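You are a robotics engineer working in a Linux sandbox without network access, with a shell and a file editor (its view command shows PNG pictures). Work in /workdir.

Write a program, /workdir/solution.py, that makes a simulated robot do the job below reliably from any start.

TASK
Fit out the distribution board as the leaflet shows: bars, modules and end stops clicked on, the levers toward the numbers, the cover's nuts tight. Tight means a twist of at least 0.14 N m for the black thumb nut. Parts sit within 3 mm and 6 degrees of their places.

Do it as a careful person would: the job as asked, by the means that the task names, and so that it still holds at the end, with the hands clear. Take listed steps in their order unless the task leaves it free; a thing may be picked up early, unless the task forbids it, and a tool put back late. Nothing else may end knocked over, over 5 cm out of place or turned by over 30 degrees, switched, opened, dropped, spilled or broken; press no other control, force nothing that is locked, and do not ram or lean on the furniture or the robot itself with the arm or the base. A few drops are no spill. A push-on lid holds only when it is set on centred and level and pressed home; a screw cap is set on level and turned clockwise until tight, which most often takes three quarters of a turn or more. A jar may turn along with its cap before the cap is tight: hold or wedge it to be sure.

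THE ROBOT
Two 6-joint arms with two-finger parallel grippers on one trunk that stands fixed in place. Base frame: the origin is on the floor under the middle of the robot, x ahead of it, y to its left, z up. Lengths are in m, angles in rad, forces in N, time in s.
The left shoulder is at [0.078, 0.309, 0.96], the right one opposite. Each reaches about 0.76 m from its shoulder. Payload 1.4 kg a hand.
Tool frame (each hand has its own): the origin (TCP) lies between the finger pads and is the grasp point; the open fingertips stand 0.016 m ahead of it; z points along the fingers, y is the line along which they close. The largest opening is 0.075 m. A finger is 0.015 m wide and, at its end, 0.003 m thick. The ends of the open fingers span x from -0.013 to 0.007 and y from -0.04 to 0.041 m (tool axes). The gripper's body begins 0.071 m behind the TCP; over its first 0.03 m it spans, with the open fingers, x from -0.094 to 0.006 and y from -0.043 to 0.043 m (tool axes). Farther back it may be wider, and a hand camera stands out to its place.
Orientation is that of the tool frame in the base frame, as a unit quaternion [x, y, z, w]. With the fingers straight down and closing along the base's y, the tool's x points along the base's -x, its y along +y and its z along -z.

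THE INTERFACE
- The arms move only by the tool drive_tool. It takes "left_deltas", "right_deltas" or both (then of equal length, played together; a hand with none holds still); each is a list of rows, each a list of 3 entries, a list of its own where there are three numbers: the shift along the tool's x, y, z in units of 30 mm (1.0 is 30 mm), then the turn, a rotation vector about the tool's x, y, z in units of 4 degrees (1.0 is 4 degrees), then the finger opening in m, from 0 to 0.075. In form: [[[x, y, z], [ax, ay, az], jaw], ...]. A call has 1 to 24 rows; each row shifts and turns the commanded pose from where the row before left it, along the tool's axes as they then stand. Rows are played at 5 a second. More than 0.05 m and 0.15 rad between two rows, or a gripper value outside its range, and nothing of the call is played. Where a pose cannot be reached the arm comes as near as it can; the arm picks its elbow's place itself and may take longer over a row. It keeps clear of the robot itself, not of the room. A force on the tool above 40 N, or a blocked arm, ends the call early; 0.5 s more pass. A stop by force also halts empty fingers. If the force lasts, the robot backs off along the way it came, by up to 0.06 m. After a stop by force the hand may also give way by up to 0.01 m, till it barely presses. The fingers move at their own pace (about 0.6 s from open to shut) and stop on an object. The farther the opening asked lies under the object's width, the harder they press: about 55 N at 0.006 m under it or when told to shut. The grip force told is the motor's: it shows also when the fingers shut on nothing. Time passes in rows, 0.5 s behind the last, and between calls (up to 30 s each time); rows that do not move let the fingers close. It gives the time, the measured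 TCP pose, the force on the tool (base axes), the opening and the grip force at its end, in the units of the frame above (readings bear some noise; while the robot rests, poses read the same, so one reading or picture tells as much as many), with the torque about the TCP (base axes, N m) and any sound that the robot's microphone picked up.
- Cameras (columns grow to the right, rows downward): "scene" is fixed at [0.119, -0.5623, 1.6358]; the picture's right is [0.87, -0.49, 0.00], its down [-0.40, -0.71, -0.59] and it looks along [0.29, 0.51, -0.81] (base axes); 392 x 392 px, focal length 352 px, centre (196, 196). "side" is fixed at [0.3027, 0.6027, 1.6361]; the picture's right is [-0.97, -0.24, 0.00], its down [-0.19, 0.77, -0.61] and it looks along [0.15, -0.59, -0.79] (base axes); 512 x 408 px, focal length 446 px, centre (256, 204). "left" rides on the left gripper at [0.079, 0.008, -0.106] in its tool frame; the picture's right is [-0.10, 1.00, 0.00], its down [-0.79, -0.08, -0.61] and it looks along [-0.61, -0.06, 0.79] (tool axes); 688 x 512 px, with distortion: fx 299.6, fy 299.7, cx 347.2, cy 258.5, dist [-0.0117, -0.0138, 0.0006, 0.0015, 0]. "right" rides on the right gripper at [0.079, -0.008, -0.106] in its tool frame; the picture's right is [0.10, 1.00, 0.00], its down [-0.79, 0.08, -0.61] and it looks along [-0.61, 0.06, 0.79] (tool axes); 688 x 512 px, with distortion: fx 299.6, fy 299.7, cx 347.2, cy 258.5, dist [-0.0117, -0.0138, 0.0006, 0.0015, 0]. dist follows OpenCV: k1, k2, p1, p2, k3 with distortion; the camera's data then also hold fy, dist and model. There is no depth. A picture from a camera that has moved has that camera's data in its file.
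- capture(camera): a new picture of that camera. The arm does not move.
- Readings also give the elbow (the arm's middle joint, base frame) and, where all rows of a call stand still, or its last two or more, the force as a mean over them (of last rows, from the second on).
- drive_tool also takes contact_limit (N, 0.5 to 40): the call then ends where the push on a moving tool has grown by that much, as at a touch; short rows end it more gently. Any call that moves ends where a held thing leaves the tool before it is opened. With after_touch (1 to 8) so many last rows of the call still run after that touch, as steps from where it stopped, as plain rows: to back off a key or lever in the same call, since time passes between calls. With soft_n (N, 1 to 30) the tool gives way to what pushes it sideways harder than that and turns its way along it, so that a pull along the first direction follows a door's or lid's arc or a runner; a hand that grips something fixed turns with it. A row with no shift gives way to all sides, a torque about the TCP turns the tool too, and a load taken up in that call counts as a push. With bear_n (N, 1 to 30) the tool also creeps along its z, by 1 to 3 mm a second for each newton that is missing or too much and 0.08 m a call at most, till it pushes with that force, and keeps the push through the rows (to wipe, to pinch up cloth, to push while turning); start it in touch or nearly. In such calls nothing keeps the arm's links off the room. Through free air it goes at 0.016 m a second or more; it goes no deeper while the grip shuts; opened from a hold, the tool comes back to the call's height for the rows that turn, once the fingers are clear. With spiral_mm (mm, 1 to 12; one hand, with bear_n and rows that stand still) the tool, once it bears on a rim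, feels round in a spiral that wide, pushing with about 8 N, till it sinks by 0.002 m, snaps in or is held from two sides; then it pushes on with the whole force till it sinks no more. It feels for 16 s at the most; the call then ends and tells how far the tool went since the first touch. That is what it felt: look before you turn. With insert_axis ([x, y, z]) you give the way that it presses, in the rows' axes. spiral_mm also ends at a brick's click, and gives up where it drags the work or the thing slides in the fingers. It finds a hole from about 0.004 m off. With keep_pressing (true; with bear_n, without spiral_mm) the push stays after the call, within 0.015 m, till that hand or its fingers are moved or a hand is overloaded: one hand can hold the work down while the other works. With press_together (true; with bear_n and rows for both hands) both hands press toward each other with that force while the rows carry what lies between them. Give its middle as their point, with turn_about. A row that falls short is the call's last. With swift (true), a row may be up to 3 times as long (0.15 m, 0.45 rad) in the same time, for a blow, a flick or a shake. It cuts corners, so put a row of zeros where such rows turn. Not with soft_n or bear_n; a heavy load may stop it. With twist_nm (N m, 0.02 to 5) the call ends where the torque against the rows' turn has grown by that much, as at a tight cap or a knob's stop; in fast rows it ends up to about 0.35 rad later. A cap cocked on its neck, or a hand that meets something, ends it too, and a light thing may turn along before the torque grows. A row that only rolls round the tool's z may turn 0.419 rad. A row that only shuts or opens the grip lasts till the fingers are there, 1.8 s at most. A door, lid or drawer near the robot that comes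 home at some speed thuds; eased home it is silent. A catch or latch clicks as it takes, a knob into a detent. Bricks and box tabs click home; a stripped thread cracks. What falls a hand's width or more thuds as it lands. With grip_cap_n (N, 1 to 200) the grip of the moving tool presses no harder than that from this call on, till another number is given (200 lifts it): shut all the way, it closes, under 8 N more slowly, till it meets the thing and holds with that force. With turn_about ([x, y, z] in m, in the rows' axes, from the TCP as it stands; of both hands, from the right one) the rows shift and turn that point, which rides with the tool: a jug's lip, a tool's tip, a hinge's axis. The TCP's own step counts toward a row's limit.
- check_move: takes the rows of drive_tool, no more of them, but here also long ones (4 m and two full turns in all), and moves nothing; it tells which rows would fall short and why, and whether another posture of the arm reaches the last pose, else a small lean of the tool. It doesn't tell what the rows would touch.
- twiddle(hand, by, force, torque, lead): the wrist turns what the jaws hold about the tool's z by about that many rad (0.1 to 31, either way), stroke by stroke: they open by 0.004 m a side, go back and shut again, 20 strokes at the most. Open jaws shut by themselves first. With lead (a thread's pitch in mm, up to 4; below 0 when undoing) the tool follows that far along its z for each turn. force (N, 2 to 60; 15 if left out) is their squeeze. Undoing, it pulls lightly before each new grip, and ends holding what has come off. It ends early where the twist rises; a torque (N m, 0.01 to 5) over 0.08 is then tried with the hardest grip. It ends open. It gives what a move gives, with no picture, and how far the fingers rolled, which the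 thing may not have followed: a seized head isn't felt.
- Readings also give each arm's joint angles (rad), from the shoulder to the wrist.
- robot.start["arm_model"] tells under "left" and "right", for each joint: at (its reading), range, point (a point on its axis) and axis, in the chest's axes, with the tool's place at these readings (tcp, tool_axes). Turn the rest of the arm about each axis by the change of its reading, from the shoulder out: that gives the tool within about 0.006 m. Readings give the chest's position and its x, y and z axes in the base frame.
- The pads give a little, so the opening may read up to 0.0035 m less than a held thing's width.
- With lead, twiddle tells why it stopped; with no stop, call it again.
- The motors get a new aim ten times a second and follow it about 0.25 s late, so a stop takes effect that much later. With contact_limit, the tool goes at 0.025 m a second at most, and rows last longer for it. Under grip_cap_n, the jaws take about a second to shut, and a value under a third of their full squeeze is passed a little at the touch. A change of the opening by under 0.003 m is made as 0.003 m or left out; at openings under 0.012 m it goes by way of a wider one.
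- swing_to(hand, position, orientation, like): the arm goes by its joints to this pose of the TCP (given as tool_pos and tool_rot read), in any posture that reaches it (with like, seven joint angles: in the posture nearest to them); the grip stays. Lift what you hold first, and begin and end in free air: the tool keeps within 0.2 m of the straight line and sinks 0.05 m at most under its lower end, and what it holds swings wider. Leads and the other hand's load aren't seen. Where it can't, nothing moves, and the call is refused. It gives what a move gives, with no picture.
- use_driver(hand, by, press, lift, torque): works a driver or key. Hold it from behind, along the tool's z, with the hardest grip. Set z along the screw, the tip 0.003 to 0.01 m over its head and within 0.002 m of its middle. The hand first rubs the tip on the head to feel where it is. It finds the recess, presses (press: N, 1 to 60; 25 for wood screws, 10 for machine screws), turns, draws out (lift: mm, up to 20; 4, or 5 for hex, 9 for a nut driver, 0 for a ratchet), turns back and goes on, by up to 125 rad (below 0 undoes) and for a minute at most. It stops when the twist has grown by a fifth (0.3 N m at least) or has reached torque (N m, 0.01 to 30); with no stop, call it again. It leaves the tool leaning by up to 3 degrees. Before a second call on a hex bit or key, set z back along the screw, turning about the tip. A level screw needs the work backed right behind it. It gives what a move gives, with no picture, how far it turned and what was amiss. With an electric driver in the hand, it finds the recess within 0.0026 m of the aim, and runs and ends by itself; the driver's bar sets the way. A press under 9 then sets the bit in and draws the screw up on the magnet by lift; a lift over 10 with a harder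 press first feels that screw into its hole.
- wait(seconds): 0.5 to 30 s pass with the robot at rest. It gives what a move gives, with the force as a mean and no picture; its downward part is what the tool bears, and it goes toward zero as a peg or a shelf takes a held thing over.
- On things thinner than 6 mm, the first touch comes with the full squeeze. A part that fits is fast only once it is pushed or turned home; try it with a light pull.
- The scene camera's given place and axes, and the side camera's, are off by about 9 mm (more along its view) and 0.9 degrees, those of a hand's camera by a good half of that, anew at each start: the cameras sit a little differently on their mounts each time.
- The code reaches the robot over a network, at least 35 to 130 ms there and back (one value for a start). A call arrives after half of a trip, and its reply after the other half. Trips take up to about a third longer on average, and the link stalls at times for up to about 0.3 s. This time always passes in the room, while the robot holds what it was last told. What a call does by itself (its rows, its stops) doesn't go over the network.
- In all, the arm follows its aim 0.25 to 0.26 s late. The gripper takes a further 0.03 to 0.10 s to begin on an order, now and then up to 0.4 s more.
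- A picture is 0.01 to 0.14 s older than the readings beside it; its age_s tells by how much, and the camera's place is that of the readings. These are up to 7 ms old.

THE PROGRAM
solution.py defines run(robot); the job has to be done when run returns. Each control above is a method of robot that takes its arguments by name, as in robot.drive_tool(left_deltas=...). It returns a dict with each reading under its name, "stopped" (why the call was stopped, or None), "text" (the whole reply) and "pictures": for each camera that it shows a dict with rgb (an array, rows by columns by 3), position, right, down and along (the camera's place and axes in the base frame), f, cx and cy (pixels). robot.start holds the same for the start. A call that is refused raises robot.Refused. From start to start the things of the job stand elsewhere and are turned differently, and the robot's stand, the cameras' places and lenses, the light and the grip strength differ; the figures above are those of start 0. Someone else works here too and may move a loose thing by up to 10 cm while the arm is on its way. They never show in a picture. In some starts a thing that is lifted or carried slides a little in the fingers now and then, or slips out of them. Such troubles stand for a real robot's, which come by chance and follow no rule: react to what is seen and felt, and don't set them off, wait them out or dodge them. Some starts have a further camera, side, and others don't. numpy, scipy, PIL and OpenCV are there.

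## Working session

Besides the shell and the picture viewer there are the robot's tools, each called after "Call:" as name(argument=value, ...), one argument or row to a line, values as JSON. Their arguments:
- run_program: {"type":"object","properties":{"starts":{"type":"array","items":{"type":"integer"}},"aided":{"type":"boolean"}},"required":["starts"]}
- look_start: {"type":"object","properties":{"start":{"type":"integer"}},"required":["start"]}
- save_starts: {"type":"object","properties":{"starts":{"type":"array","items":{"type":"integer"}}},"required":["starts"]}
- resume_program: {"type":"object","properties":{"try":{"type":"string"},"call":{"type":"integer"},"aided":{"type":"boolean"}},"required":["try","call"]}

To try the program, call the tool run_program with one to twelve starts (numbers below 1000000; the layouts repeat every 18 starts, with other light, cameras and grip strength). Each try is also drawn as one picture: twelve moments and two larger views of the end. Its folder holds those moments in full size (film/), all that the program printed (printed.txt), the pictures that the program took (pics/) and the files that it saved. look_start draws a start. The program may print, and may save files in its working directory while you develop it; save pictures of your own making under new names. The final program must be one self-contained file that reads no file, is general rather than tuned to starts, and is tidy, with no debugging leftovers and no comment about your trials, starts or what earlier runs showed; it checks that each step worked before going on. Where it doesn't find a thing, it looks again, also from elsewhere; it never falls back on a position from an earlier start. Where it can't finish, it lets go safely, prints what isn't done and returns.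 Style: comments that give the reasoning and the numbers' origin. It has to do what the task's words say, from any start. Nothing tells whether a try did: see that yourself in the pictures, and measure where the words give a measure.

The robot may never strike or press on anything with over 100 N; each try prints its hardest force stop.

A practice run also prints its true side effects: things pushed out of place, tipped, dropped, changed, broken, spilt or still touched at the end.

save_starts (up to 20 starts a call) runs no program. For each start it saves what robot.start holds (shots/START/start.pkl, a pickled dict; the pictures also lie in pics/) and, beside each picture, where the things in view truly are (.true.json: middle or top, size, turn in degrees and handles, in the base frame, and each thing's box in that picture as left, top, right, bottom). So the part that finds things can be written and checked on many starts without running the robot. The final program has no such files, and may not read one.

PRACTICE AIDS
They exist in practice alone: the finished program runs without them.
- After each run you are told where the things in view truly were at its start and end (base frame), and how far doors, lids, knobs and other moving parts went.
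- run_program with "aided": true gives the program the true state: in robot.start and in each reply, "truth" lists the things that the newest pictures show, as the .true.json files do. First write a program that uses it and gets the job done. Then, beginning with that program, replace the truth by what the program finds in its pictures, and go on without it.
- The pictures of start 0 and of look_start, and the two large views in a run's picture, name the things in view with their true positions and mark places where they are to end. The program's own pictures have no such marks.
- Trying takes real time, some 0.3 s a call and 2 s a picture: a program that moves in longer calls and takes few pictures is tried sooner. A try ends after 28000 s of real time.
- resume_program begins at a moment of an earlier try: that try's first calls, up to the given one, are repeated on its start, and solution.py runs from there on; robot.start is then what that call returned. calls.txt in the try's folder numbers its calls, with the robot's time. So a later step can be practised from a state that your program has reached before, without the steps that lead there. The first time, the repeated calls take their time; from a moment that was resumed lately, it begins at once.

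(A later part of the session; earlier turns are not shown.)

```bash
cd /workdir; cat src/e_kinematics.py src/f_calibration.py src/g_arm.py
```

```text
# ---------------------------------------------------------------------------
# The arm's geometry, as robot.start["arm_model"] gives it. The functions work
# on stacks of poses too. `side` is 1 for the left arm and -1 for the right.
# ---------------------------------------------------------------------------
UPPER_ARM, FOREARM, FOREARM_BEND = 0.264, math.hypot(0.245, 0.06), math.atan2(0.06, 0.245)
SHOULDER_OFFSET, WRIST_DROP = 0.02, 0.074
WRIST = np.array([-0.044, 0, -0.1663])  # where the last two axes cross, in the tool frame
DOWN = np.diag([-1.0, 1, -1])  # the tool pointing straight down
LOWEST = np.array([-2.583, -1.536, 0.035, -1.536, 0.035, -2.059])
HIGHEST = np.array([3.019, 2.059, 3.054, 1.536, 3.107, 2.059])
TABLE_Z = 0.74
TABLE = pose((0, 0, TABLE_Z))


def shoulder(side):
    return np.array([0.06, 0.3 * side, 0.96])


def turns(axis, angles):
    """A stack of rotations about the x (0), y (1) or z (2) axis."""
    c, s = np.cos(angles), np.sin(angles)
    R = np.zeros(np.shape(angles) + (3, 3))
    i, j = (axis + 1) % 3, (axis + 2) % 3
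    R[..., axis, axis], R[..., i, i], R[..., j, j], R[..., j, i], R[..., i, j] = 1, c, c, s, -s
    return R


def poses(p, R):
    T = np.zeros(np.broadcast_shapes(np.shape(p)[:-1], np.shape(R)[:-2]) + (4, 4))
    T[..., :3, :3], T[..., :3, 3], T[..., 3, 3] = R, p, 1
    return T


def chain(side, q):
    """The tool's pose, and a point on each joint's axis with that axis."""
    q = np.asarray(q, float)
    R1 = turns(2, -side * q[..., 0])
    R2 = R1 @ turns(1, q[..., 1])
    R3 = R2 @ turns(1, q[..., 2] - math.pi / 2)
    R4 = R3 @ turns(1, q[..., 3] - math.pi / 2)
    R5 = R4 @ turns(0, side * (q[..., 4] - math.pi / 2))
    R6 = R5 @ turns(2, side * q[..., 5]) @ DOWN
    p2 = shoulder(side) + SHOULDER_OFFSET * R1[..., 0]
    p3 = p2 + UPPER_ARM * R2[..., 2]
    p4 = p3 + R3 @ np.array([0.245, 0, 0.06])
    p5 = p4 - WRIST_DROP * R4[..., 2]
    points = np.stack([p2 - SHOULDER_OFFSET * R1[..., 0], p2, p3, p4, p5, p5], -2)
    axes = np.stack([-side * R1[..., 2], R1[..., 1], R1[..., 1], R1[..., 1], side * R4[..., 0], side * R5[..., 2]], -2)
    return poses(p5 - R6 @ WRIST, R6), points, axes


def forward(side, q):
    return chain(side, q)[0]


def jacobian(side, q):
    """Twist of the tool, about the TCP, per radian of each joint."""
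    T, points, axes = chain(side, q)
    return np.vstack([np.cross(axes, T[:3, 3] - points).T, axes.T])


def inverse(side, T, zeros=0.0):
    """Joint readings for the poses, and the room left: radians to the nearest limit or to a straight elbow."""
    R = T[..., :3, :3]
    w = T[..., :3, 3] + R @ WRIST - shoulder(side)
    swing = np.arctan2(w[..., 1], w[..., 0])
    M = turns(2, -swing) @ R @ DOWN
    pitch = np.arctan2(M[..., 0, 2], M[..., 2, 2])
    out = np.hypot(w[..., 0], w[..., 1]) - SHOULDER_OFFSET + WRIST_DROP * np.sin(pitch)
    up = w[..., 2] + WRIST_DROP * np.cos(pitch)
    cosine = (out ** 2 + up ** 2 - UPPER_ARM ** 2 - FOREARM ** 2) / (2 * UPPER_ARM * FOREARM)
    bend = np.arccos(np.clip(cosine, -1, 1))
    q2 = np.arctan2(out, up) - np.arctan2(FOREARM * np.sin(bend), UPPER_ARM + FOREARM * np.cos(bend))
    q3 = bend + FOREARM_BEND
    q = np.stack([-side * swing, q2, q3, pitch + math.pi - q2 - q3,
                  math.pi / 2 + side * np.arcsin(np.clip(-M[..., 1, 2], -1, 1)),
                  side * np.arctan2(M[..., 1, 0], M[..., 1, 1])], -1) - zeros
    straight = np.maximum(cosine, np.cos(np.maximum(q[..., 2] - FOREARM_BEND, 0)))
    room = np.minimum(np.minimum(q - LOWEST, HIGHEST - q).min(-1), 3 * (1 - straight))
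    return q, room


# ---------------------------------------------------------------------------
# Where the hands truly are. The motors' readings are off by degrees, so a
# Kalman filter learns each arm's errors, and the board's place, from pictures.
# ---------------------------------------------------------------------------
class Calibration:
    # For each arm: joint zeros (6), sag of three joints under the hand's weight (3), the twist of the shoulder (6)
    # and of the tool (6), and a remainder (6) that holds only near the posture in which it was seen.
    ARM_SPREAD = np.concatenate([[0.035] * 6, [0.04, 0.06, 0.08], [4 * MM] * 3, [0.012] * 3, [1.5 * MM] * 3, [0.01] * 3,
                                 [0.7 * MM] * 3, [0.003] * 3])
    PART = {1: slice(3, 30), -1: slice(30, 57)}
    REMAINDER_REACH = 0.5  # rad of joint travel over which the remainder fades

    def __init__(self):
        # The state begins with the board's x, y and heading: somewhere in front of the robot, facing it.
        self.x = np.concatenate([[0.5], np.zeros(56)])
        self.P = np.diag(np.concatenate([[0.08, 0.15, 0.2], self.ARM_SPREAD, self.ARM_SPREAD]) ** 2)
        self.first_x, self.first_P = self.x.copy(), self.P.copy()
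        self.seen_at = {1: np.zeros(6), -1: np.zeros(6)}

    def board(self):
        return pose((self.x[0], self.x[1], TABLE_Z), rz(self.x[2]))

    def zeros(self, side):
        """The usual gap between the motors' readings and the true angles: zeros, and sag at a middling reach."""
        x = self.x[self.PART[side]]
        return x[:6] + np.concatenate([[0], x[6:9] * (0.4, 0.25, 0.03), [0, 0]])

    def fading(self, side, q):
        return math.exp(-0.5 * (norm(q - self.seen_at[side]) / self.REMAINDER_REACH) ** 2)

    def tool(self, side, q, x=None):
        """The true pose of the tool at these motor angles."""
        x = self.x[self.PART[side]] if x is None else x
        T, points, axes = chain(side, q)
        levers = np.cross(axes[1:4], apply(T, (-0.04, 0, -0.11)) - points[1:4]) @ -Z
        T = forward(side, q + x[:6] + np.concatenate([[0], x[6:9] * levers, [0, 0]]))
        T = twisted(T, x[9:15], shoulder(side)) @ pose(x[15:18], rot(x[18:21]))
        return twisted(T, x[21:] * self.fading(side, q))

    def rough_motors(self, side, T):
        """Motor angles and room for a stack of true poses, good to a few millimetres."""
        stand = twisted(np.eye(4), self.x[self.PART[side]][9:15], shoulder(side))
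        return inverse(side, inv(stand) @ T, self.zeros(side))

    def motors(self, side, T):
        """The motor angles that put the tool truly there, and the room left to the limits."""
        aim = T
        for _ in range(4):
            q, room = self.rough_motors(side, aim)
            miss = T @ inv(self.tool(side, q))
            if room < -0.1 or norm(apply(miss, T[:3, 3]) - T[:3, 3]) < 0.02 * MM:
                break
            aim = miss @ aim
        return q, room

    def move_to(self, side, q):
        """Let the remainder fade before a picture from a new posture is used."""
        keep, last = self.fading(side, q), np.arange(57)[self.PART[side]][21:]
        self.x[last] *= keep
        self.P[last] *= keep
        self.P[:, last] *= keep
        self.P[last, last] += (1 - keep ** 2) * self.ARM_SPREAD[21:] ** 2 + (0.1 * self.ARM_SPREAD[21:]) ** 2
        self.seen_at[side] = q

    def sensitivity(self, side, q, pivot):
        """How the hand twists about the pivot with each unknown."""
        x = self.x[self.PART[side]]
        T = self.tool(side, q)
        H = np.zeros((6, 57))
        H[:, self.PART[side]] = np.array([twist_between(T, self.tool(side, q, x + 1e-6 * e)) for e in np.eye(27)]).T / 1e-6
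        H[:3] -= skew(pivot - T[:3, 3]) @ H[3:]
        return H

    def board_sensitivity(self, pivot):
        H = np.zeros((6, 57))
        H[0, 0] = H[1, 1] = H[5, 2] = 1
        H[:3, 2] = cross(Z, pivot - self.board()[:3, 3])
        return H

    def learn(self, H, prior, twist, covariance):
        """Take over what a fit found, which began from the prior H P H' plus the doubt about the thing itself."""
        gain = self.P @ H.T @ np.linalg.inv(prior)
        self.x += gain @ twist
        self.P -= gain @ (prior - covariance) @ gain.T
        self.P = (self.P + self.P.T) / 2

    def refit(self, sightings):
        """Begin afresh from sightings of the board: (side, motor angles, its pose in the tool frame, covariance).

        While the errors are still degrees, the filter's straight-line updates mislead it; solving for all at once does not.
        """
        remainders = np.r_[24:30, 51:57]
        self.x[remainders] = 0
        for _ in range(4):
            A = np.linalg.inv(self.first_P)
            b = A @ (self.first_x - self.x)
            pivot = self.board()[:3, 3]
            for side, q, seen, covariance in sightings:
                self.seen_at[side] = q
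                H = self.board_sensitivity(pivot) - self.sensitivity(side, q, pivot)
                local = H[:, remainders]
                W = np.linalg.inv(covariance + local @ self.first_P[np.ix_(remainders, remainders)] @ local.T)
                H[:, remainders] = 0
                miss = twist_between(self.board(), self.tool(side, q) @ seen)
                A, b = A + H.T @ W @ H, b + H.T @ W @ miss
            self.P = np.linalg.inv(A)
            self.x += self.P @ b

    def fix_board(self):
        """From now on places count from where the board is believed to stand; the doubt passes to the arms."""
        self.P -= self.P[:, :3] @ np.linalg.solve(self.P[:3, :3], self.P[:3])


# ---------------------------------------------------------------------------
# Moving an arm
# ---------------------------------------------------------------------------
ROW_SHIFT, ROW_TURN, ROWS_PER_CALL = 0.045, 0.135, 24  # a tenth under the limits of a row
WIDE_OPEN = 0.075
STIFFNESS = np.array([80.0, 80, 80, 10, 10, 10])  # N m/rad; fits the force readings against command minus angle


class Trouble(Exception):
    """A step did not go as planned; the caller looks again and retries."""


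def camera_pose(picture):
    U, _, V = np.linalg.svd(np.column_stack([picture["right"], picture["down"], picture["along"]]))
    return pose(picture["position"], U @ V)


class Lag:
    """How far the joints stop short of their commands, learnt at each move by a Kalman filter.

    The lag is a bias from the weight (6), friction against the way each joint turns (6), and a wander of the
    commanded point by about a millimetre that fades within some rows (3).
    """

    WANDER = 1.3 * MM

    def __init__(self, side):
        self.side = side
        self.x = np.array([0, -5, 0, 0, 0, 0, 2.5, 15.5, 9, 9, 7, 5, 0, 0, 0]) * 1e-3
        self.P = np.diag(np.concatenate([np.array([1.5, 5, 5, 4, 2, 2]) * 1e-3, 0.3 * self.x[6:12], [self.WANDER] * 3]) ** 2)

    def effects(self, q, way):
        J = jacobian(self.side, q)
        return np.hstack([np.eye(6), np.diag(way), np.linalg.solve(J.T @ J + 1e-4 * np.eye(6), J.T)[:, :3]])

    def command(self, q, step):
        """The command that ends a step at q. A joint that hardly turns is left in the middle of its friction."""
        return q + self.effects(q, np.clip(step / 2e-3, -1, 1)) @ self.x

    def fade(self, rows, travel):
        keep = 0.9 ** (rows + 1)
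        self.x[12:] *= keep
        self.P[12:] *= keep
        self.P[:, 12:] *= keep
        self.P[12:, 12:] += np.eye(3) * (1 - keep ** 2) * self.WANDER ** 2
        self.P[:6, :6] += np.diag(np.array([1, 25, 25, 16, 4, 1]) * 1e-6 * (0.01 + min(travel, 1.0)))

    def learn(self, q, command, step, last_step):
        """Only joints that turned, or that stick beyond their friction, tell anything; a brisk stop tells less."""
        off = command - self.command(q, np.zeros(6))
        use = (step * np.sign(off) > 2.5e-3) | (np.abs(off) > self.x[6:12])
        H = self.effects(q, np.sign(off))[use]
        S = H @ self.P @ H.T + np.diag(2e-3 ** 2 + (0.15 * last_step[use]) ** 2)
        miss = (command - q)[use] - H @ self.x
        if miss @ np.linalg.solve(S, miss) < 60:  # else something was in the way
            gain = self.P @ H.T @ np.linalg.inv(S)
            self.x += gain @ miss
            self.P -= gain @ H @ self.P


class Arm:
    def __init__(self, robot, name, calibration):
        self.robot, self.name, self.calibration = robot, name, calibration
        self.side = 1 if name == "left" else -1
        self.read(robot.start)
        self.mount = inv(forward(self.side, self.q)) @ camera_pose(robot.start["pictures"][name])
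        self.aim = forward(self.side, self.q)  # the commanded pose, which the rows start from
        self.jaw = WIDE_OPEN
        self.held, self.grip = None, None  # the thing in the hand, and its pose in the tool frame
        self.command = self.q.copy()
        self.lag = Lag(self.side)
        self.other = None

    def read(self, reply):
        """The joint angles are told to about 1 mrad and the TCP to 0.1 mm: use both."""
        T = pose(reply[self.name + "_tool_pos"], Rotation.from_quat(reply[self.name + "_tool_rot"]).as_matrix())
        q = np.delete(reply[self.name + "_joint angles"], 2)
        weight = np.array([10.0, 10, 10, 1, 1, 1])
        J = jacobian(self.side, q) * weight[:, None]
        miss = twist_between(forward(self.side, q), T) * weight
        self.q = q + np.linalg.solve(J.T @ J + 0.3 * np.eye(6), J.T @ miss)
        self.width = reply[self.name + "_gripper_width"]
        self.force = np.array(reply[self.name + "_contact_force"])
        self.torque = np.array(reply[self.name + "_ft_torque"])

    def tool(self):
        return self.calibration.tool(self.side, self.q)

    def bodies(self, T=None, jaw=None):
        """The hand and what it holds, with the tool at T."""
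        T = self.tool() if T is None else T
        held = [Body(self.held.shape, T @ self.grip)] if self.held else []
        return hand_at(self.side, T, self.width if jaw is None else jaw) + held

    def set_jaw(self, opening, **options):
        self.jaw = min(opening, WIDE_OPEN)
        return play({self: [self.command]}, **options)

    def rows(self, commands, jaw):
        rows = []
        for q in commands:
            T = forward(self.side, q)
            step = inv(self.aim) @ T
            rows.append([(step[:3, 3] / 0.03).tolist(), (rotvec(step[:3, :3]) / (4 * DEG)).tolist(), float(jaw)])
            self.aim, self.command = T, q
        return rows

    def lead(self, path):
        """Commands that make the joints themselves follow a path of angles."""
        return [self.lag.command(q, q - before) for before, q in zip([self.q] + path, path)]

    def follow(self, path, free=True, **options):
        """Go along a path. Only a move that ends in free air tells the lag."""
        before = self.q
        self.lag.fade(len(path) - 1, np.abs(path[-1] - before).max())
        reply = play({self: self.lead(path)}, **options)
        if free and not reply["stopped"]:
            self.lag.learn(self.q, self.command, self.q - before, path[-1] - ([before] + path)[-2])
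        return reply

    def push(self, force, point):
        """How much farther to command each joint so that the tool, held up at a point, pushes with this force."""
        J = jacobian(self.side, self.q + self.calibration.zeros(self.side))
        return J.T @ np.concatenate([force, cross(point - self.tool()[:3, 3], force)]) / STIFFNESS

    def motors(self, T):
        q, room = self.calibration.motors(self.side, T)
        if room < 0.005:
            raise Trouble("the %s arm cannot reach there" % self.name)
        return q

    def line(self, T, step, start=None):
        """Joint angles along the straight line from where the tool is to the pose T, a step (m) apart."""
        start = self.tool() if start is None else start
        way = twist_between(start, T)
        count = max(1, math.ceil(max(norm(way[:3]), 0.2 * norm(way[3:])) / step))
        return [self.motors(blend(start, T, (k + 1) / count)) for k in range(count)]

    def nudge(self, T, point, height=0.3):
        """Joint angles a small step nearer to T. The place of one point of the tool counts most, and the sticky
        second and fifth joints are spared where the others can do it with a slight tilt."""
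        tool = self.tool()
        J = jacobian(self.side, self.q + self.calibration.zeros(self.side))
        J[:3] -= skew(tool[:3, :3] @ point) @ J[3:]
        want = np.concatenate([apply(T, point) - apply(tool, point), twist_between(tool, T)[3:]])
        weight = np.array([1, 1, height, 0.05, 0.05, 0.05]) ** 2
        return self.q + np.linalg.solve(J.T * weight @ J + np.diag([0, 0.15, 0.02, 0, 0.045, 0]) ** 2, J.T * weight @ want)

    def settle(self, T, tolerance, point=PAD, tries=5, height=0.3):
        """Nudge until a point of the tool is within the tolerance of its goal; a miss in height counts only in part."""
        for attempt in range(tries + 1):
            tool = self.tool()
            miss = max(norm((apply(T, point) - apply(tool, point)) * (1, 1, height)), 0.04 * norm(twist_between(tool, T)[3:]))
            if DEBUG > 1: print('   settle', (apply(tool, point) - apply(T, point)) / MM, miss / MM)
            if miss < tolerance or attempt == tries:
                return miss
            self.follow(self.line(T, 5 * MM) if miss > 4 * MM else [self.nudge(T, point, height)])

    def within_limits(self, commands):
        """The commands with further ones between them where a step would be too long for a row."""
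        result, last, T = [], self.command, self.aim
        for q in commands:
            q = np.clip(q, np.maximum(LOWEST, (-9, -9, FOREARM_BEND + 0.03, -9, -9, -9)) + 0.005, HIGHEST - 0.005)
            count = 1
            while True:
                between = last + np.outer(np.arange(1, count + 1) / count, q - last)
                stack = [T] + list(forward(self.side, between))
                steps = np.array([twist_between(a, b) for a, b in zip(stack, stack[1:])])
                if np.linalg.norm(steps[:, :3], axis=1).max() < ROW_SHIFT and np.linalg.norm(steps[:, 3:], axis=1).max() < ROW_TURN:
                    break
                count += 1
            result += list(between)
            last, T = q, stack[-1]
        return result

    def picture(self):
        return self.robot.capture(camera=self.name)["pictures"][self.name]


def play(commands, **options):
    """Send lists of joint commands, one for each row, to one arm or both at once; gives the last reply."""
    commands = {arm: arm.within_limits(qs) for arm, qs in commands.items()}
    length = max(len(qs) for qs in commands.values())
    calls = -(-length // ROWS_PER_CALL)
    for k in range(calls):
        part = range(k * length // calls, (k + 1) * length // calls)
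        rows = {arm.name + "_deltas": arm.rows([qs[min(i, len(qs) - 1)] for i in part], arm.jaw)
                for arm, qs in commands.items()}
        arm = next(iter(commands))
        reply = arm.robot.drive_tool(**rows, **options)
        arm.read(reply)
        arm.other.read(reply)
        if reply["stopped"]:
            break
    return reply
```

```bash
cd /workdir; cat src/h_things.py src/i_scene.py
```

```text
# ---------------------------------------------------------------------------
# Kinds of things, and finding them on the table
# ---------------------------------------------------------------------------
HALF_TURN = pose(R=rz(math.pi))
UPRIGHT, ON_FLANK, ON_FACE = [np.eye(3)], [rx(90 * DEG), rx(-90 * DEG)], [ry(90 * DEG), ry(-90 * DEG)]


class Kind:
    """A shape, how many there are, the ways in which it comes to lie, and the turns that leave it the same."""

    def __init__(self, name, count, shape, rests, same=()):
        self.name, self.count, self.shape = name, count, shape
        self.same = [np.eye(4)] + list(same)
        self.rests = [self.resting(R) for R in rests]

    def resting(self, R):
        """Its pose when it lies in this way on the plane z = 0, with its middle over the origin."""
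        middle = R @ self.shape.middle
        return pose((-middle[0], -middle[1], -(self.shape.corners @ R[2]).min()), R)


BASE_KIND = Kind("base", 1, BASE, UPRIGHT)
KINDS = {kind.name: kind for kind in (
    [Kind("cover", 1, COVER, UPRIGHT, [HALF_TURN])]
    + [Kind(band + " breaker", BANDS[2:].count(band), make_module(18, band), UPRIGHT + ON_FLANK)
       for band in ("yellow", "blue", "red", "green")]
    + [Kind(band + " bar", 1, make_bar(band), UPRIGHT + ON_FACE[:1], [HALF_TURN]) for band in ("blue", "green")]
    + [Kind("main switch", 1, make_module(36, "red"), UPRIGHT + ON_FLANK),
       Kind("leakage breaker", 1, make_module(36, "black"), UPRIGHT + ON_FLANK),
       Kind("blank module", 1, make_module(18, None), UPRIGHT + ON_FLANK[:1], [HALF_TURN]),
       Kind("busbar", 1, BUSBAR, UPRIGHT + ON_FACE[:1], [HALF_TURN]),
       Kind("end stop", 2, STOP, UPRIGHT + ON_FLANK[:1], [HALF_TURN]),
       Kind("cable entry", 2, ENTRY, UPRIGHT + ON_FACE[:1], [HALF_TURN]),
       Kind("thumb nut", 2, NUT, UPRIGHT)])}


class Thing(Body):
    def __init__(self, kind, T):
        super().__init__(kind.shape, T)
        self.kind = kind
        self.fitted = False
        self.flat = True  # it lies on the bare table, which tells its height and tilt


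def footprint(body):
    return cv2.convexHull(apply(body.T, body.shape.corners)[:, :2].astype(np.float32))[:, 0]


def overlap(a, b):
    """The share of the smaller footprint that lies in the other."""
    a, b = footprint(a) / MM, footprint(b) / MM
    return cv2.intersectConvexConvex(a, b)[0] / min(cv2.contourArea(a), cv2.contourArea(b))


class TableMap:
    """The colours that some views show at each place and height over the table, on a grid in the frame T."""

    CELL = 2 * MM

    def __init__(self, views, T, low, high):
        self.views, self.T, self.low, self.layers = views, T, np.array(low), {}
        self.places = np.moveaxis(np.mgrid[low[0]:high[0]:self.CELL, low[1]:high[1]:self.CELL], 0, -1)
        self.free = [self.uncovered(view) for view in views]

    @staticmethod
    def uncovered(view):
        """A picture that is 1 where the hands do not block the view."""
        coarse = np.mgrid[3:view.size[1]:8, 3:view.size[0]:8][::-1]
        owner = cast(view.hand, view.T[:3, 3], view.rays(coarse.reshape(2, -1).T), shifted(TABLE, -9 * Z))[3]
        free = cv2.erode((owner < 0).reshape(coarse.shape[1:]).astype(np.uint8), np.ones((3, 3), np.uint8))
        return cv2.resize(free, tuple(view.size.tolist()), interpolation=cv2.INTER_NEAREST)

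    def layer(self, level):
        """The mean chance of each family at a height of so many cells. Wood counts if any view shows it."""
        if level not in self.layers:
            shape = self.places.shape[:2]
            # Every fourth cell is projected and the rest filled in between.
            P = apply(self.T, np.insert(self.places[::4, ::4] + 1.5 * self.CELL, 2, level * self.CELL, axis=2))
            total, weights = np.zeros((len(FAMILIES),) + shape, np.float32), np.full(shape, 1e-3, np.float32)
            for view, free in zip(self.views, self.free):
                ray = P - view.T[:3, 3]
                reach = np.linalg.norm(ray, axis=2)
                # Near and steep views are sharper and less often blocked.
                weight = (ray[..., 2] / reach) ** 2 * (0.3 / reach) * (ray @ view.T[:3, 2] > 0.5 * reach)
                fine = cv2.resize(np.dstack([view.project(P), weight]).astype(np.float32), None, fx=4, fy=4)[:shape[0], :shape[1]]
                uv = np.ascontiguousarray(fine[..., :2])
                weight = fine[..., 2] * cv2.remap(free, uv, None, cv2.INTER_NEAREST)
                for k, chance in enumerate(colour_chances(view)):
                    seen = cv2.remap(chance, uv, None, cv2.INTER_LINEAR)
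                    total[k] = np.maximum(total[k], seen * (weight > 0.05)) if k == WOOD else total[k] + seen * weight
                weights += weight
            total[1:] /= weights
            self.layers[level] = total.astype(np.uint8)
        return self.layers[level]

    def candidates(self, kind, rest, count, taken=(), angles=None):
        """The likeliest poses of a thing that lies in a given way: its top's colours, with wood all round."""
        body = Body(kind.shape, rest)
        corners = apply(rest, kind.shape.corners)
        half = corners.max(0)[:2]
        step = max(1.5 * MM, math.sqrt(4 * half[0] * half[1] / 400))
        xs, ys = (np.arange(-(h // step + 0.5), h // step + 1) * step for h in half + 5 * MM)
        xy = np.stack(np.meshgrid(xs, ys), -1).reshape(-1, 2)
        eye = 20 * Z
        rays = np.column_stack([xy, np.zeros(len(xy))]) - eye
        rays /= np.linalg.norm(rays, axis=1, keepdims=True)
        dist, paint, _, owner = cast([body], eye, rays, np.eye(4))
        level = np.round((eye[2] + dist * rays[:, 2]) / self.CELL).astype(int)
        family = FAMILY[paint]
        gap = kind.shape.depth(apply(inv(rest), np.column_stack([xy, np.full(len(xy), corners[:, 2].mean())])))
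        use = np.where(owner == 0, True, gap > 2.5 * MM)
        xy, level, family = xy[use], level[use], family[use]
        # Few heights, and at most 40 samples of a family, keep the search quick.
        for value in np.unique(level):
            if (level == value).sum() < 4:
                family[level == value] = -1
        rng = np.random.default_rng(0)
        groups = [rng.permutation(np.nonzero(family == f)[0]) for f in np.unique(family[family >= 0])]
        weights = np.array([len(group) ** 0.3 for group in groups])
        groups = [group[:40] for group in groups]

        # Only places near enough of its most telling colour, and outside the things found so far, are tried.
        key = max(set(family) - {WOOD, -1}, key=lambda f: (f > BLACK, (family == f).sum()))
        mine = np.nonzero(family == key)[0]
        near = int(np.linalg.norm(xy[mine], axis=1).min() / self.CELL) + 3
        likely = cv2.blur(self.layer(int(np.median(level[mine])))[key], (3, 3)) > 60
        likely = cv2.dilate(likely.astype(np.uint8), np.ones((2 * near + 1,) * 2, np.uint8))
        likely[:25], likely[:, :25] = 0, 0  # the map begins beside the table
        for thing in taken:
            outline = footprint(Body(thing.shape, inv(self.T) @ thing.T))
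            cv2.fillConvexPoly(likely, ((outline - self.low) / self.CELL).astype(np.int32)[:, ::-1], 0)
        stride = 1 if kind.shape.radius < 0.025 else 2 if kind.shape.radius < 0.1 else 3
        cells = np.argwhere(likely[::stride, ::stride]) * stride
        if angles is None:
            whole = 2 * math.pi / (len(kind.same) if rest[2, 2] > 0.9 else 1)
            angles = np.arange(0, whole, min(15 * DEG, 6 * MM / norm(half))) if kind.shape is not NUT else np.zeros(1)
        columns = likely.shape[1]
        flat, scores = cells @ (columns, 1), np.ones((len(angles), len(cells)), np.float32)
        for angle, score in zip(angles, scores):
            shifts = np.round(xy @ rz(angle)[:2, :2].T / self.CELL).astype(int) @ (columns, 1)
            # A product over the families: each of them has to be there.
            for group, weight in zip(groups, weights / weights.sum()):
                total = sum(self.layer(level[i])[family[i]].take(flat + shifts[i], mode="clip").astype(np.uint16) for i in group)
                score *= (0.02 + total / (255 * len(group))) ** weight
        found = []
        for _ in range(count if len(cells) else 0):
            here = np.linalg.norm(cells - cells[scores.max(0).argmax()], axis=1) * self.CELL < max(0.02, half.min())
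            local, best = scores[:, here], scores.max()
            # A nearly square thing may suit a place at several angles.
            for _ in range(3):
                a, k = np.unravel_index(local.argmax(), local.shape)
                if local[a, k] > max(0.25, 0.88 * best):
                    found.append((local[a, k], self.T @ pose((*self.places[tuple(cells[here][k])], 0), rz(angles[a])) @ rest))
                local[np.cos(angles - angles[a]) > 0.6] = 0
            scores[:, here] = 0
        return found


# ---------------------------------------------------------------------------
# What is known of the scene, and how pictures improve it
# ---------------------------------------------------------------------------
def calibrate_camera(arm, shots):
    """Where the camera truly sits on the hand, from the outlines of the fingers at some openings."""
    along, pivot = arm.mount[:3, 2], arm.mount[:3, 3]
    doubt = spread(4.5, 0.4)
    doubt[:3, :3] += np.outer(along, along) * (6 * MM) ** 2
    backdrop, T = pose((0, 0, 0.6), DOWN), arm.mount
    for _ in range(2):
        T, covariance, scores = pose(T[:3, 3], arm.mount[:3, :3]), doubt, []
        for picture, jaw in shots:
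            found = fit(View(picture, T), fingers_at(FINGERS, np.eye(4), jaw), [Body(PALMS[arm.side], np.eye(4))],
                        backdrop, pivot, covariance + spread(0.1, 0.01))
            T, covariance = inv(found.move) @ T, found.covariance
            scores.append(found.score)
    if np.median(scores) < 0.5:
        raise Trouble("the %s camera does not show its fingers clearly" % arm.name)
    arm.mount = T


def pose_doubt(thing, shift, turn):
    """The covariance of a loose thing's pose, from so many mm and degrees in the ways in which it is free."""
    return spread((shift, shift, 0.01), (0.01, 0.01, turn)) if thing.flat else spread(shift, 1.5 * turn)


class Scene:
    def __init__(self, calibration, arms):
        self.calibration, self.arms = calibration, arms
        self.base = Thing(BASE_KIND, calibration.board())
        self.fixtures = []  # the busbar's stand and the leaflet
        self.table_low, self.table_high = np.array([-0.3, -0.6]), np.array([0.38, 0.6])  # in the board's frame
        self.things = []

    def view(self, arm, picture=None):
        """A new picture of a hand's camera."""
        view = View(picture or arm.picture(), None)
        view.arm, view.q, view.jaw = arm, arm.q, arm.width
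        view.other_q, view.other_jaw = arm.other.q, arm.other.width
        self.place_camera(view)
        return view

    def place_camera(self, view):
        arm = view.arm
        tool, other = self.calibration.tool(arm.side, view.q), self.calibration.tool(-arm.side, view.other_q)
        view.T = tool @ arm.mount
        view.hand = (fingers_at(FINGER_MASKS, tool, view.jaw) + fingers_at(FINGER_MASKS, other, view.other_jaw)
                     + [Body(PALMS[arm.side], tool), Body(PALMS[-arm.side], other)])

    def board_parts(self):
        return [self.base] + [thing for thing in self.things if thing.fitted]

    def follow_board(self):
        move = self.calibration.board() @ inv(self.base.T)
        for thing in self.board_parts():
            thing.T = move @ thing.T

    def anchor(self, view):
        """Learn the arm's errors and the board's place from the base and the parts fitted to it."""
        calibration, pivot = self.calibration, self.base.T[:3, 3]
        calibration.move_to(view.arm.side, view.q)
        self.place_camera(view)
        H = calibration.board_sensitivity(pivot) - calibration.sensitivity(view.arm.side, view.q, pivot)
        prior = H @ calibration.P @ H.T + spread(0.1, 0.02)
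        found = fit(view, self.board_parts(), [t for t in self.things if not t.fitted], TABLE, pivot, prior, True)
        if found.score > 0.45 and found.count > 60:
            calibration.learn(H, prior, found.twist, found.covariance)
            self.follow_board()
            self.place_camera(view)
        return found

    def sight_base(self, view, guesses, doubt):
        """The best fit of the base from some guesses of its pose, as a sighting for the calibration; or None."""
        fits = [(fit(view, [Body(BASE, T)], [], TABLE, T[:3, 3], spread(20, 5), True, search=doubt), T) for T in guesses]
        fits = [(found.score, found, T) for found, T in fits if found.count > 120 and found.score > 0.52]
        if fits:
            _, found, T = max(fits, key=lambda entry: entry[0])
            return view.arm.side, view.q, view.arm.mount @ inv(view.T) @ found.move @ T, found.covariance
        return None

    def calibrate(self, views):
        """Find the base in the survey's views, and from that the errors of both arms."""
        sightings = {}
        for view in views:
            self.place_camera(view)
            if any(seen.arm is view.arm for seen in sightings):
                # The slots in the rail repeat every 18 mm, so a fit can catch one slot off.
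                guesses = [self.base.T @ pose((0, dy * MM, 0)) for dy in (0, 18, -18)]
            else:
                table = TableMap([view], TABLE, (0.25, -0.5), (0.8, 0.5))
                guesses = [T for _, T in table.candidates(BASE_KIND, BASE_KIND.rests[0], 4, angles=np.arange(-24, 25, 3) * DEG)]
            sighting = self.sight_base(view, guesses, spread((8, 8, 10), 1.5))
            if sighting:
                sightings[view] = sighting
                self.calibration.refit(sightings.values())
                self.follow_board()
        if len({view.arm for view in sightings}) < 2:
            raise Trouble("the base is not seen by both hands")
        for view in views:
            self.place_camera(view)
        again = [self.sight_base(view, [self.base.T], spread(3, 0.5)) for view in views]
        self.calibration.refit([sighting for sighting in again if sighting])
        self.follow_board()
        self.calibration.fix_board()

    def others(self, thing):
        return [other for other in [self.base] + self.fixtures + self.things if other is not thing]

    def best_views(self, views, thing, count):
        """The views that show a thing largest and least hidden."""
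        others, ranked = self.others(thing), []
        points = apply(thing.T, thing.shape.points[::max(1, len(thing.shape.points) // 25)])
        for view in views:
            rays = points - view.T[:3, 3]
            reach = np.linalg.norm(rays, axis=1)
            rays /= reach[:, None]
            shown = view.inside(view.project(points), 6) & (rays @ view.T[:3, 2] > 0.4)
            if shown.mean() > 0.5:
                shown &= cast(others + view.hand, view.T[:3, 3], rays, TABLE)[0] > reach - 3 * MM
                ranked.append((shown.mean() ** 2 / reach.mean(), view))
        return [view for worth, view in sorted(ranked, key=lambda entry: -entry[0])[:count] if worth > 0.4]

    def try_pose(self, views, kind, T, flat=True):
        """Refine a guess in the best views. Gives the thing and a score: edges plus colours, 2 at the most."""
        thing = Thing(kind, T)
        thing.flat = flat
        views, others = self.best_views(views, thing, 3), self.others(None)
        doubt, scores = pose_doubt(thing, 4, min(8.0, 0.35 / kind.shape.radius)), [(0.0, 1e-3)]
        for view in views + views[:1] * (not flat):
            pivot = thing.middle()
            prior = doubt + spread(1.2, 0.3)
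            found = fit(view, [thing], others, TABLE, pivot, prior)
            colours, shown = colour_match(view, Body(kind.shape, found.move @ thing.T), others)
            scores.append((found.score + colours, shown + 0.05))
            if found.score > 0.4:
                gain = doubt @ np.linalg.inv(prior)
                thing.T = twisted(thing.T, gain @ found.twist, pivot)
                doubt = doubt - gain @ (prior - found.covariance) @ gain.T + pose_doubt(thing, 0.5, 0.5)
        scores, weights = np.transpose(scores)
        return thing, float(scores @ weights / weights.sum())

    def try_propped(self, views, thing):
        """A thing that lies on the base or the stand is higher than on the table, and may lean: try some ways."""
        long_axis = thing.T[:3, np.argmax(thing.shape.high - thing.shape.low)]
        tried = []
        for lean in (0, 25, -25):
            T = twisted(thing.T, np.concatenate([3 * MM * Z, long_axis * lean * DEG]), thing.middle())
            while clearance([Body(thing.shape, T)], [self.base] + self.fixtures[:1]) < -2 * MM:
                T = shifted(T, 2 * MM * Z)
            tried.append(self.try_pose(views, thing.kind, T, False))
        return max(tried, key=lambda entry: entry[1])

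    def missing(self, kind):
        return kind.count - sum(thing.kind is kind for thing in self.things)

    def search(self, views, table, kinds, rests=slice(None), in_base=False):
        """Add the missing things of some kinds. Kinds that look alike compete for each place."""
        taken, tried = self.things + self.fixtures[1:] + [self.base] * (not in_base), []
        for kind in kinds:
            for rest in kind.rests[rests] if self.missing(kind) else ():
                guesses = table.candidates(kind, rest, self.missing(kind) + 2, taken)
                for score, T in guesses:
                    if score > 0.55 * guesses[0][0]:
                        tried.append(self.try_pose(views, kind, T))
                        if clearance(tried[-1][:1], [self.base] + self.fixtures[:1]) < -1 * MM and in_base:
                            tried[-1] = self.try_propped(views, tried[-1][0])
                        if DEBUG: print(kind.name, int(round(rest[2,1]+2*rest[2,0])), '%.2f %.2f' % (score, tried[-1][1]), tried[-1][0].middle(), tried[-1][0].T[2,:3])
        for thing, score in sorted(tried, key=lambda entry: -entry[1]):
            if score > 0.9 and self.missing(thing.kind) and all(overlap(thing, other) < 0.3 for other in self.things):
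                self.things.append(thing)
                thing.score = score

    def find_fixtures(self, views):
        """The table's edges, the leaflet behind the board, and the stand in front of it."""
        table = TableMap(views, self.base.T, self.table_low, self.table_high)
        wood = table.layer(0)[WOOD] > 128
        xs, ys = table.places[:, 0, 0], table.places[0, :, 1]
        rows, columns = xs[wood.mean(1) > 0.2], ys[wood.mean(0) > 0.15]
        self.table_low, self.table_high = np.array([rows[0], columns[0]]), np.array([rows[-1], columns[-1]])
        # The leaflet is 0.4 m wide and leans back by 20 degrees from a line 0.3 m behind the board's middle.
        bare = np.convolve(wood[(xs > 0.31) & (xs < 0.34)].mean(0), np.ones(int(0.4 / table.CELL)), "same")
        y = ys[np.where(np.abs(ys) < 0.1, bare, np.inf).argmin()] / MM
        leaflet = Shape([Solid([(x, y + dy, z) for x, z in ((297, 0), (405, 310), (480, 0)) for dy in (-220, 220)], "unknown")], 8)
        stand = Body(REST, self.base.T @ pose((-0.135, 0, 0)))
        for view in self.best_views(views, stand, 2):
            found = fit(view, [stand], [self.base], TABLE, stand.middle(), spread((3, 3, 0.3), (0.1, 0.1, 2)))
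            if found.score > 0.4:
                stand.T = found.move @ stand.T
        self.fixtures = [stand, Body(leaflet, self.base.T)]

    def find_things(self, views):
        """Look for all that is missing, first in the ways in which each thing usually lies."""
        table = TableMap(views, self.base.T, self.table_low - 0.06, self.table_high)
        breakers = [KINDS[band + " breaker"] for band in ("yellow", "blue", "red", "green")]
        self.search(views, table, [KINDS["cover"]])
        self.search(views, table, breakers, slice(1))
        self.search(views, table, [KINDS["busbar"]], in_base=True)
        for names in (("blue bar", "green bar"), ("main switch", "leakage breaker", "blank module"),
                      ("end stop", "cable entry", "thumb nut")):
            self.search(views, table, [KINDS[name] for name in names])
        self.search(views, table, list(KINDS.values()), in_base=True)

    def locate(self, view, thing, shift=3.0, turn=4.0):
        """Measure a loose thing anew; it may be so many mm and degrees from where it is believed. Gives its score."""
        calibration, pivot, others = self.calibration, thing.middle(), self.others(thing)
        H = -calibration.sensitivity(view.arm.side, view.q, pivot)
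        doubt = pose_doubt(thing, shift, turn)
        prior = H @ calibration.P @ H.T + doubt + spread(0.1, 0.05)
        found = fit(view, [thing], others, TABLE, pivot, prior)
        colours, shown = colour_match(view, Body(thing.shape, found.move @ thing.T), others)
        if found.score > 0.4 and found.score + colours > 0.9:
            calibration.learn(H, prior, found.twist, found.covariance)
            thing.T = twisted(thing.T, doubt @ np.linalg.solve(prior, found.twist), pivot)
            self.follow_board()
            self.place_camera(view)
        if DEBUG: print('   locate', thing.kind.name, 'edges %.2f/%d colours %.2f shown %.2f' % (found.score, found.count, colours, shown), found.twist[:3] / MM, found.twist[3:] / DEG)
        return found.score + colours

    def locate_held(self, view, shift=2.0, turn=4.0):
        """Measure how the thing sits in the hand. The flat jaws leave it little freedom but to slide and swivel."""
        arm = view.arm
        thing, tool = arm.held, self.calibration.tool(arm.side, view.q)
        thing.T = tool @ arm.grip
        pivot, others = apply(tool, PAD), self.others(thing)
        axes = np.kron(np.eye(2), tool[:3, :3])
        prior = axes @ spread((shift, 0.5, shift), (0.35 * turn, turn, 0.35 * turn)) @ axes.T
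        found = fit(view, [thing], others, TABLE, pivot, prior)
        colours, shown = colour_match(view, Body(thing.shape, found.move @ thing.T), others)
        if found.score > 0.4:
            thing.T = found.move @ thing.T
            arm.grip = inv(tool) @ thing.T
        if DEBUG: print('   held', thing.kind.name, 'edges %.2f/%d colours %.2f shown %.2f' % (found.score, found.count, colours, shown), found.twist[:3] @ tool[:3, :3] / MM, found.twist[3:] @ tool[:3, :3] / DEG, 'sd', np.sqrt(np.diag(found.covariance))[:3] / MM)
        return found.score + colours
```

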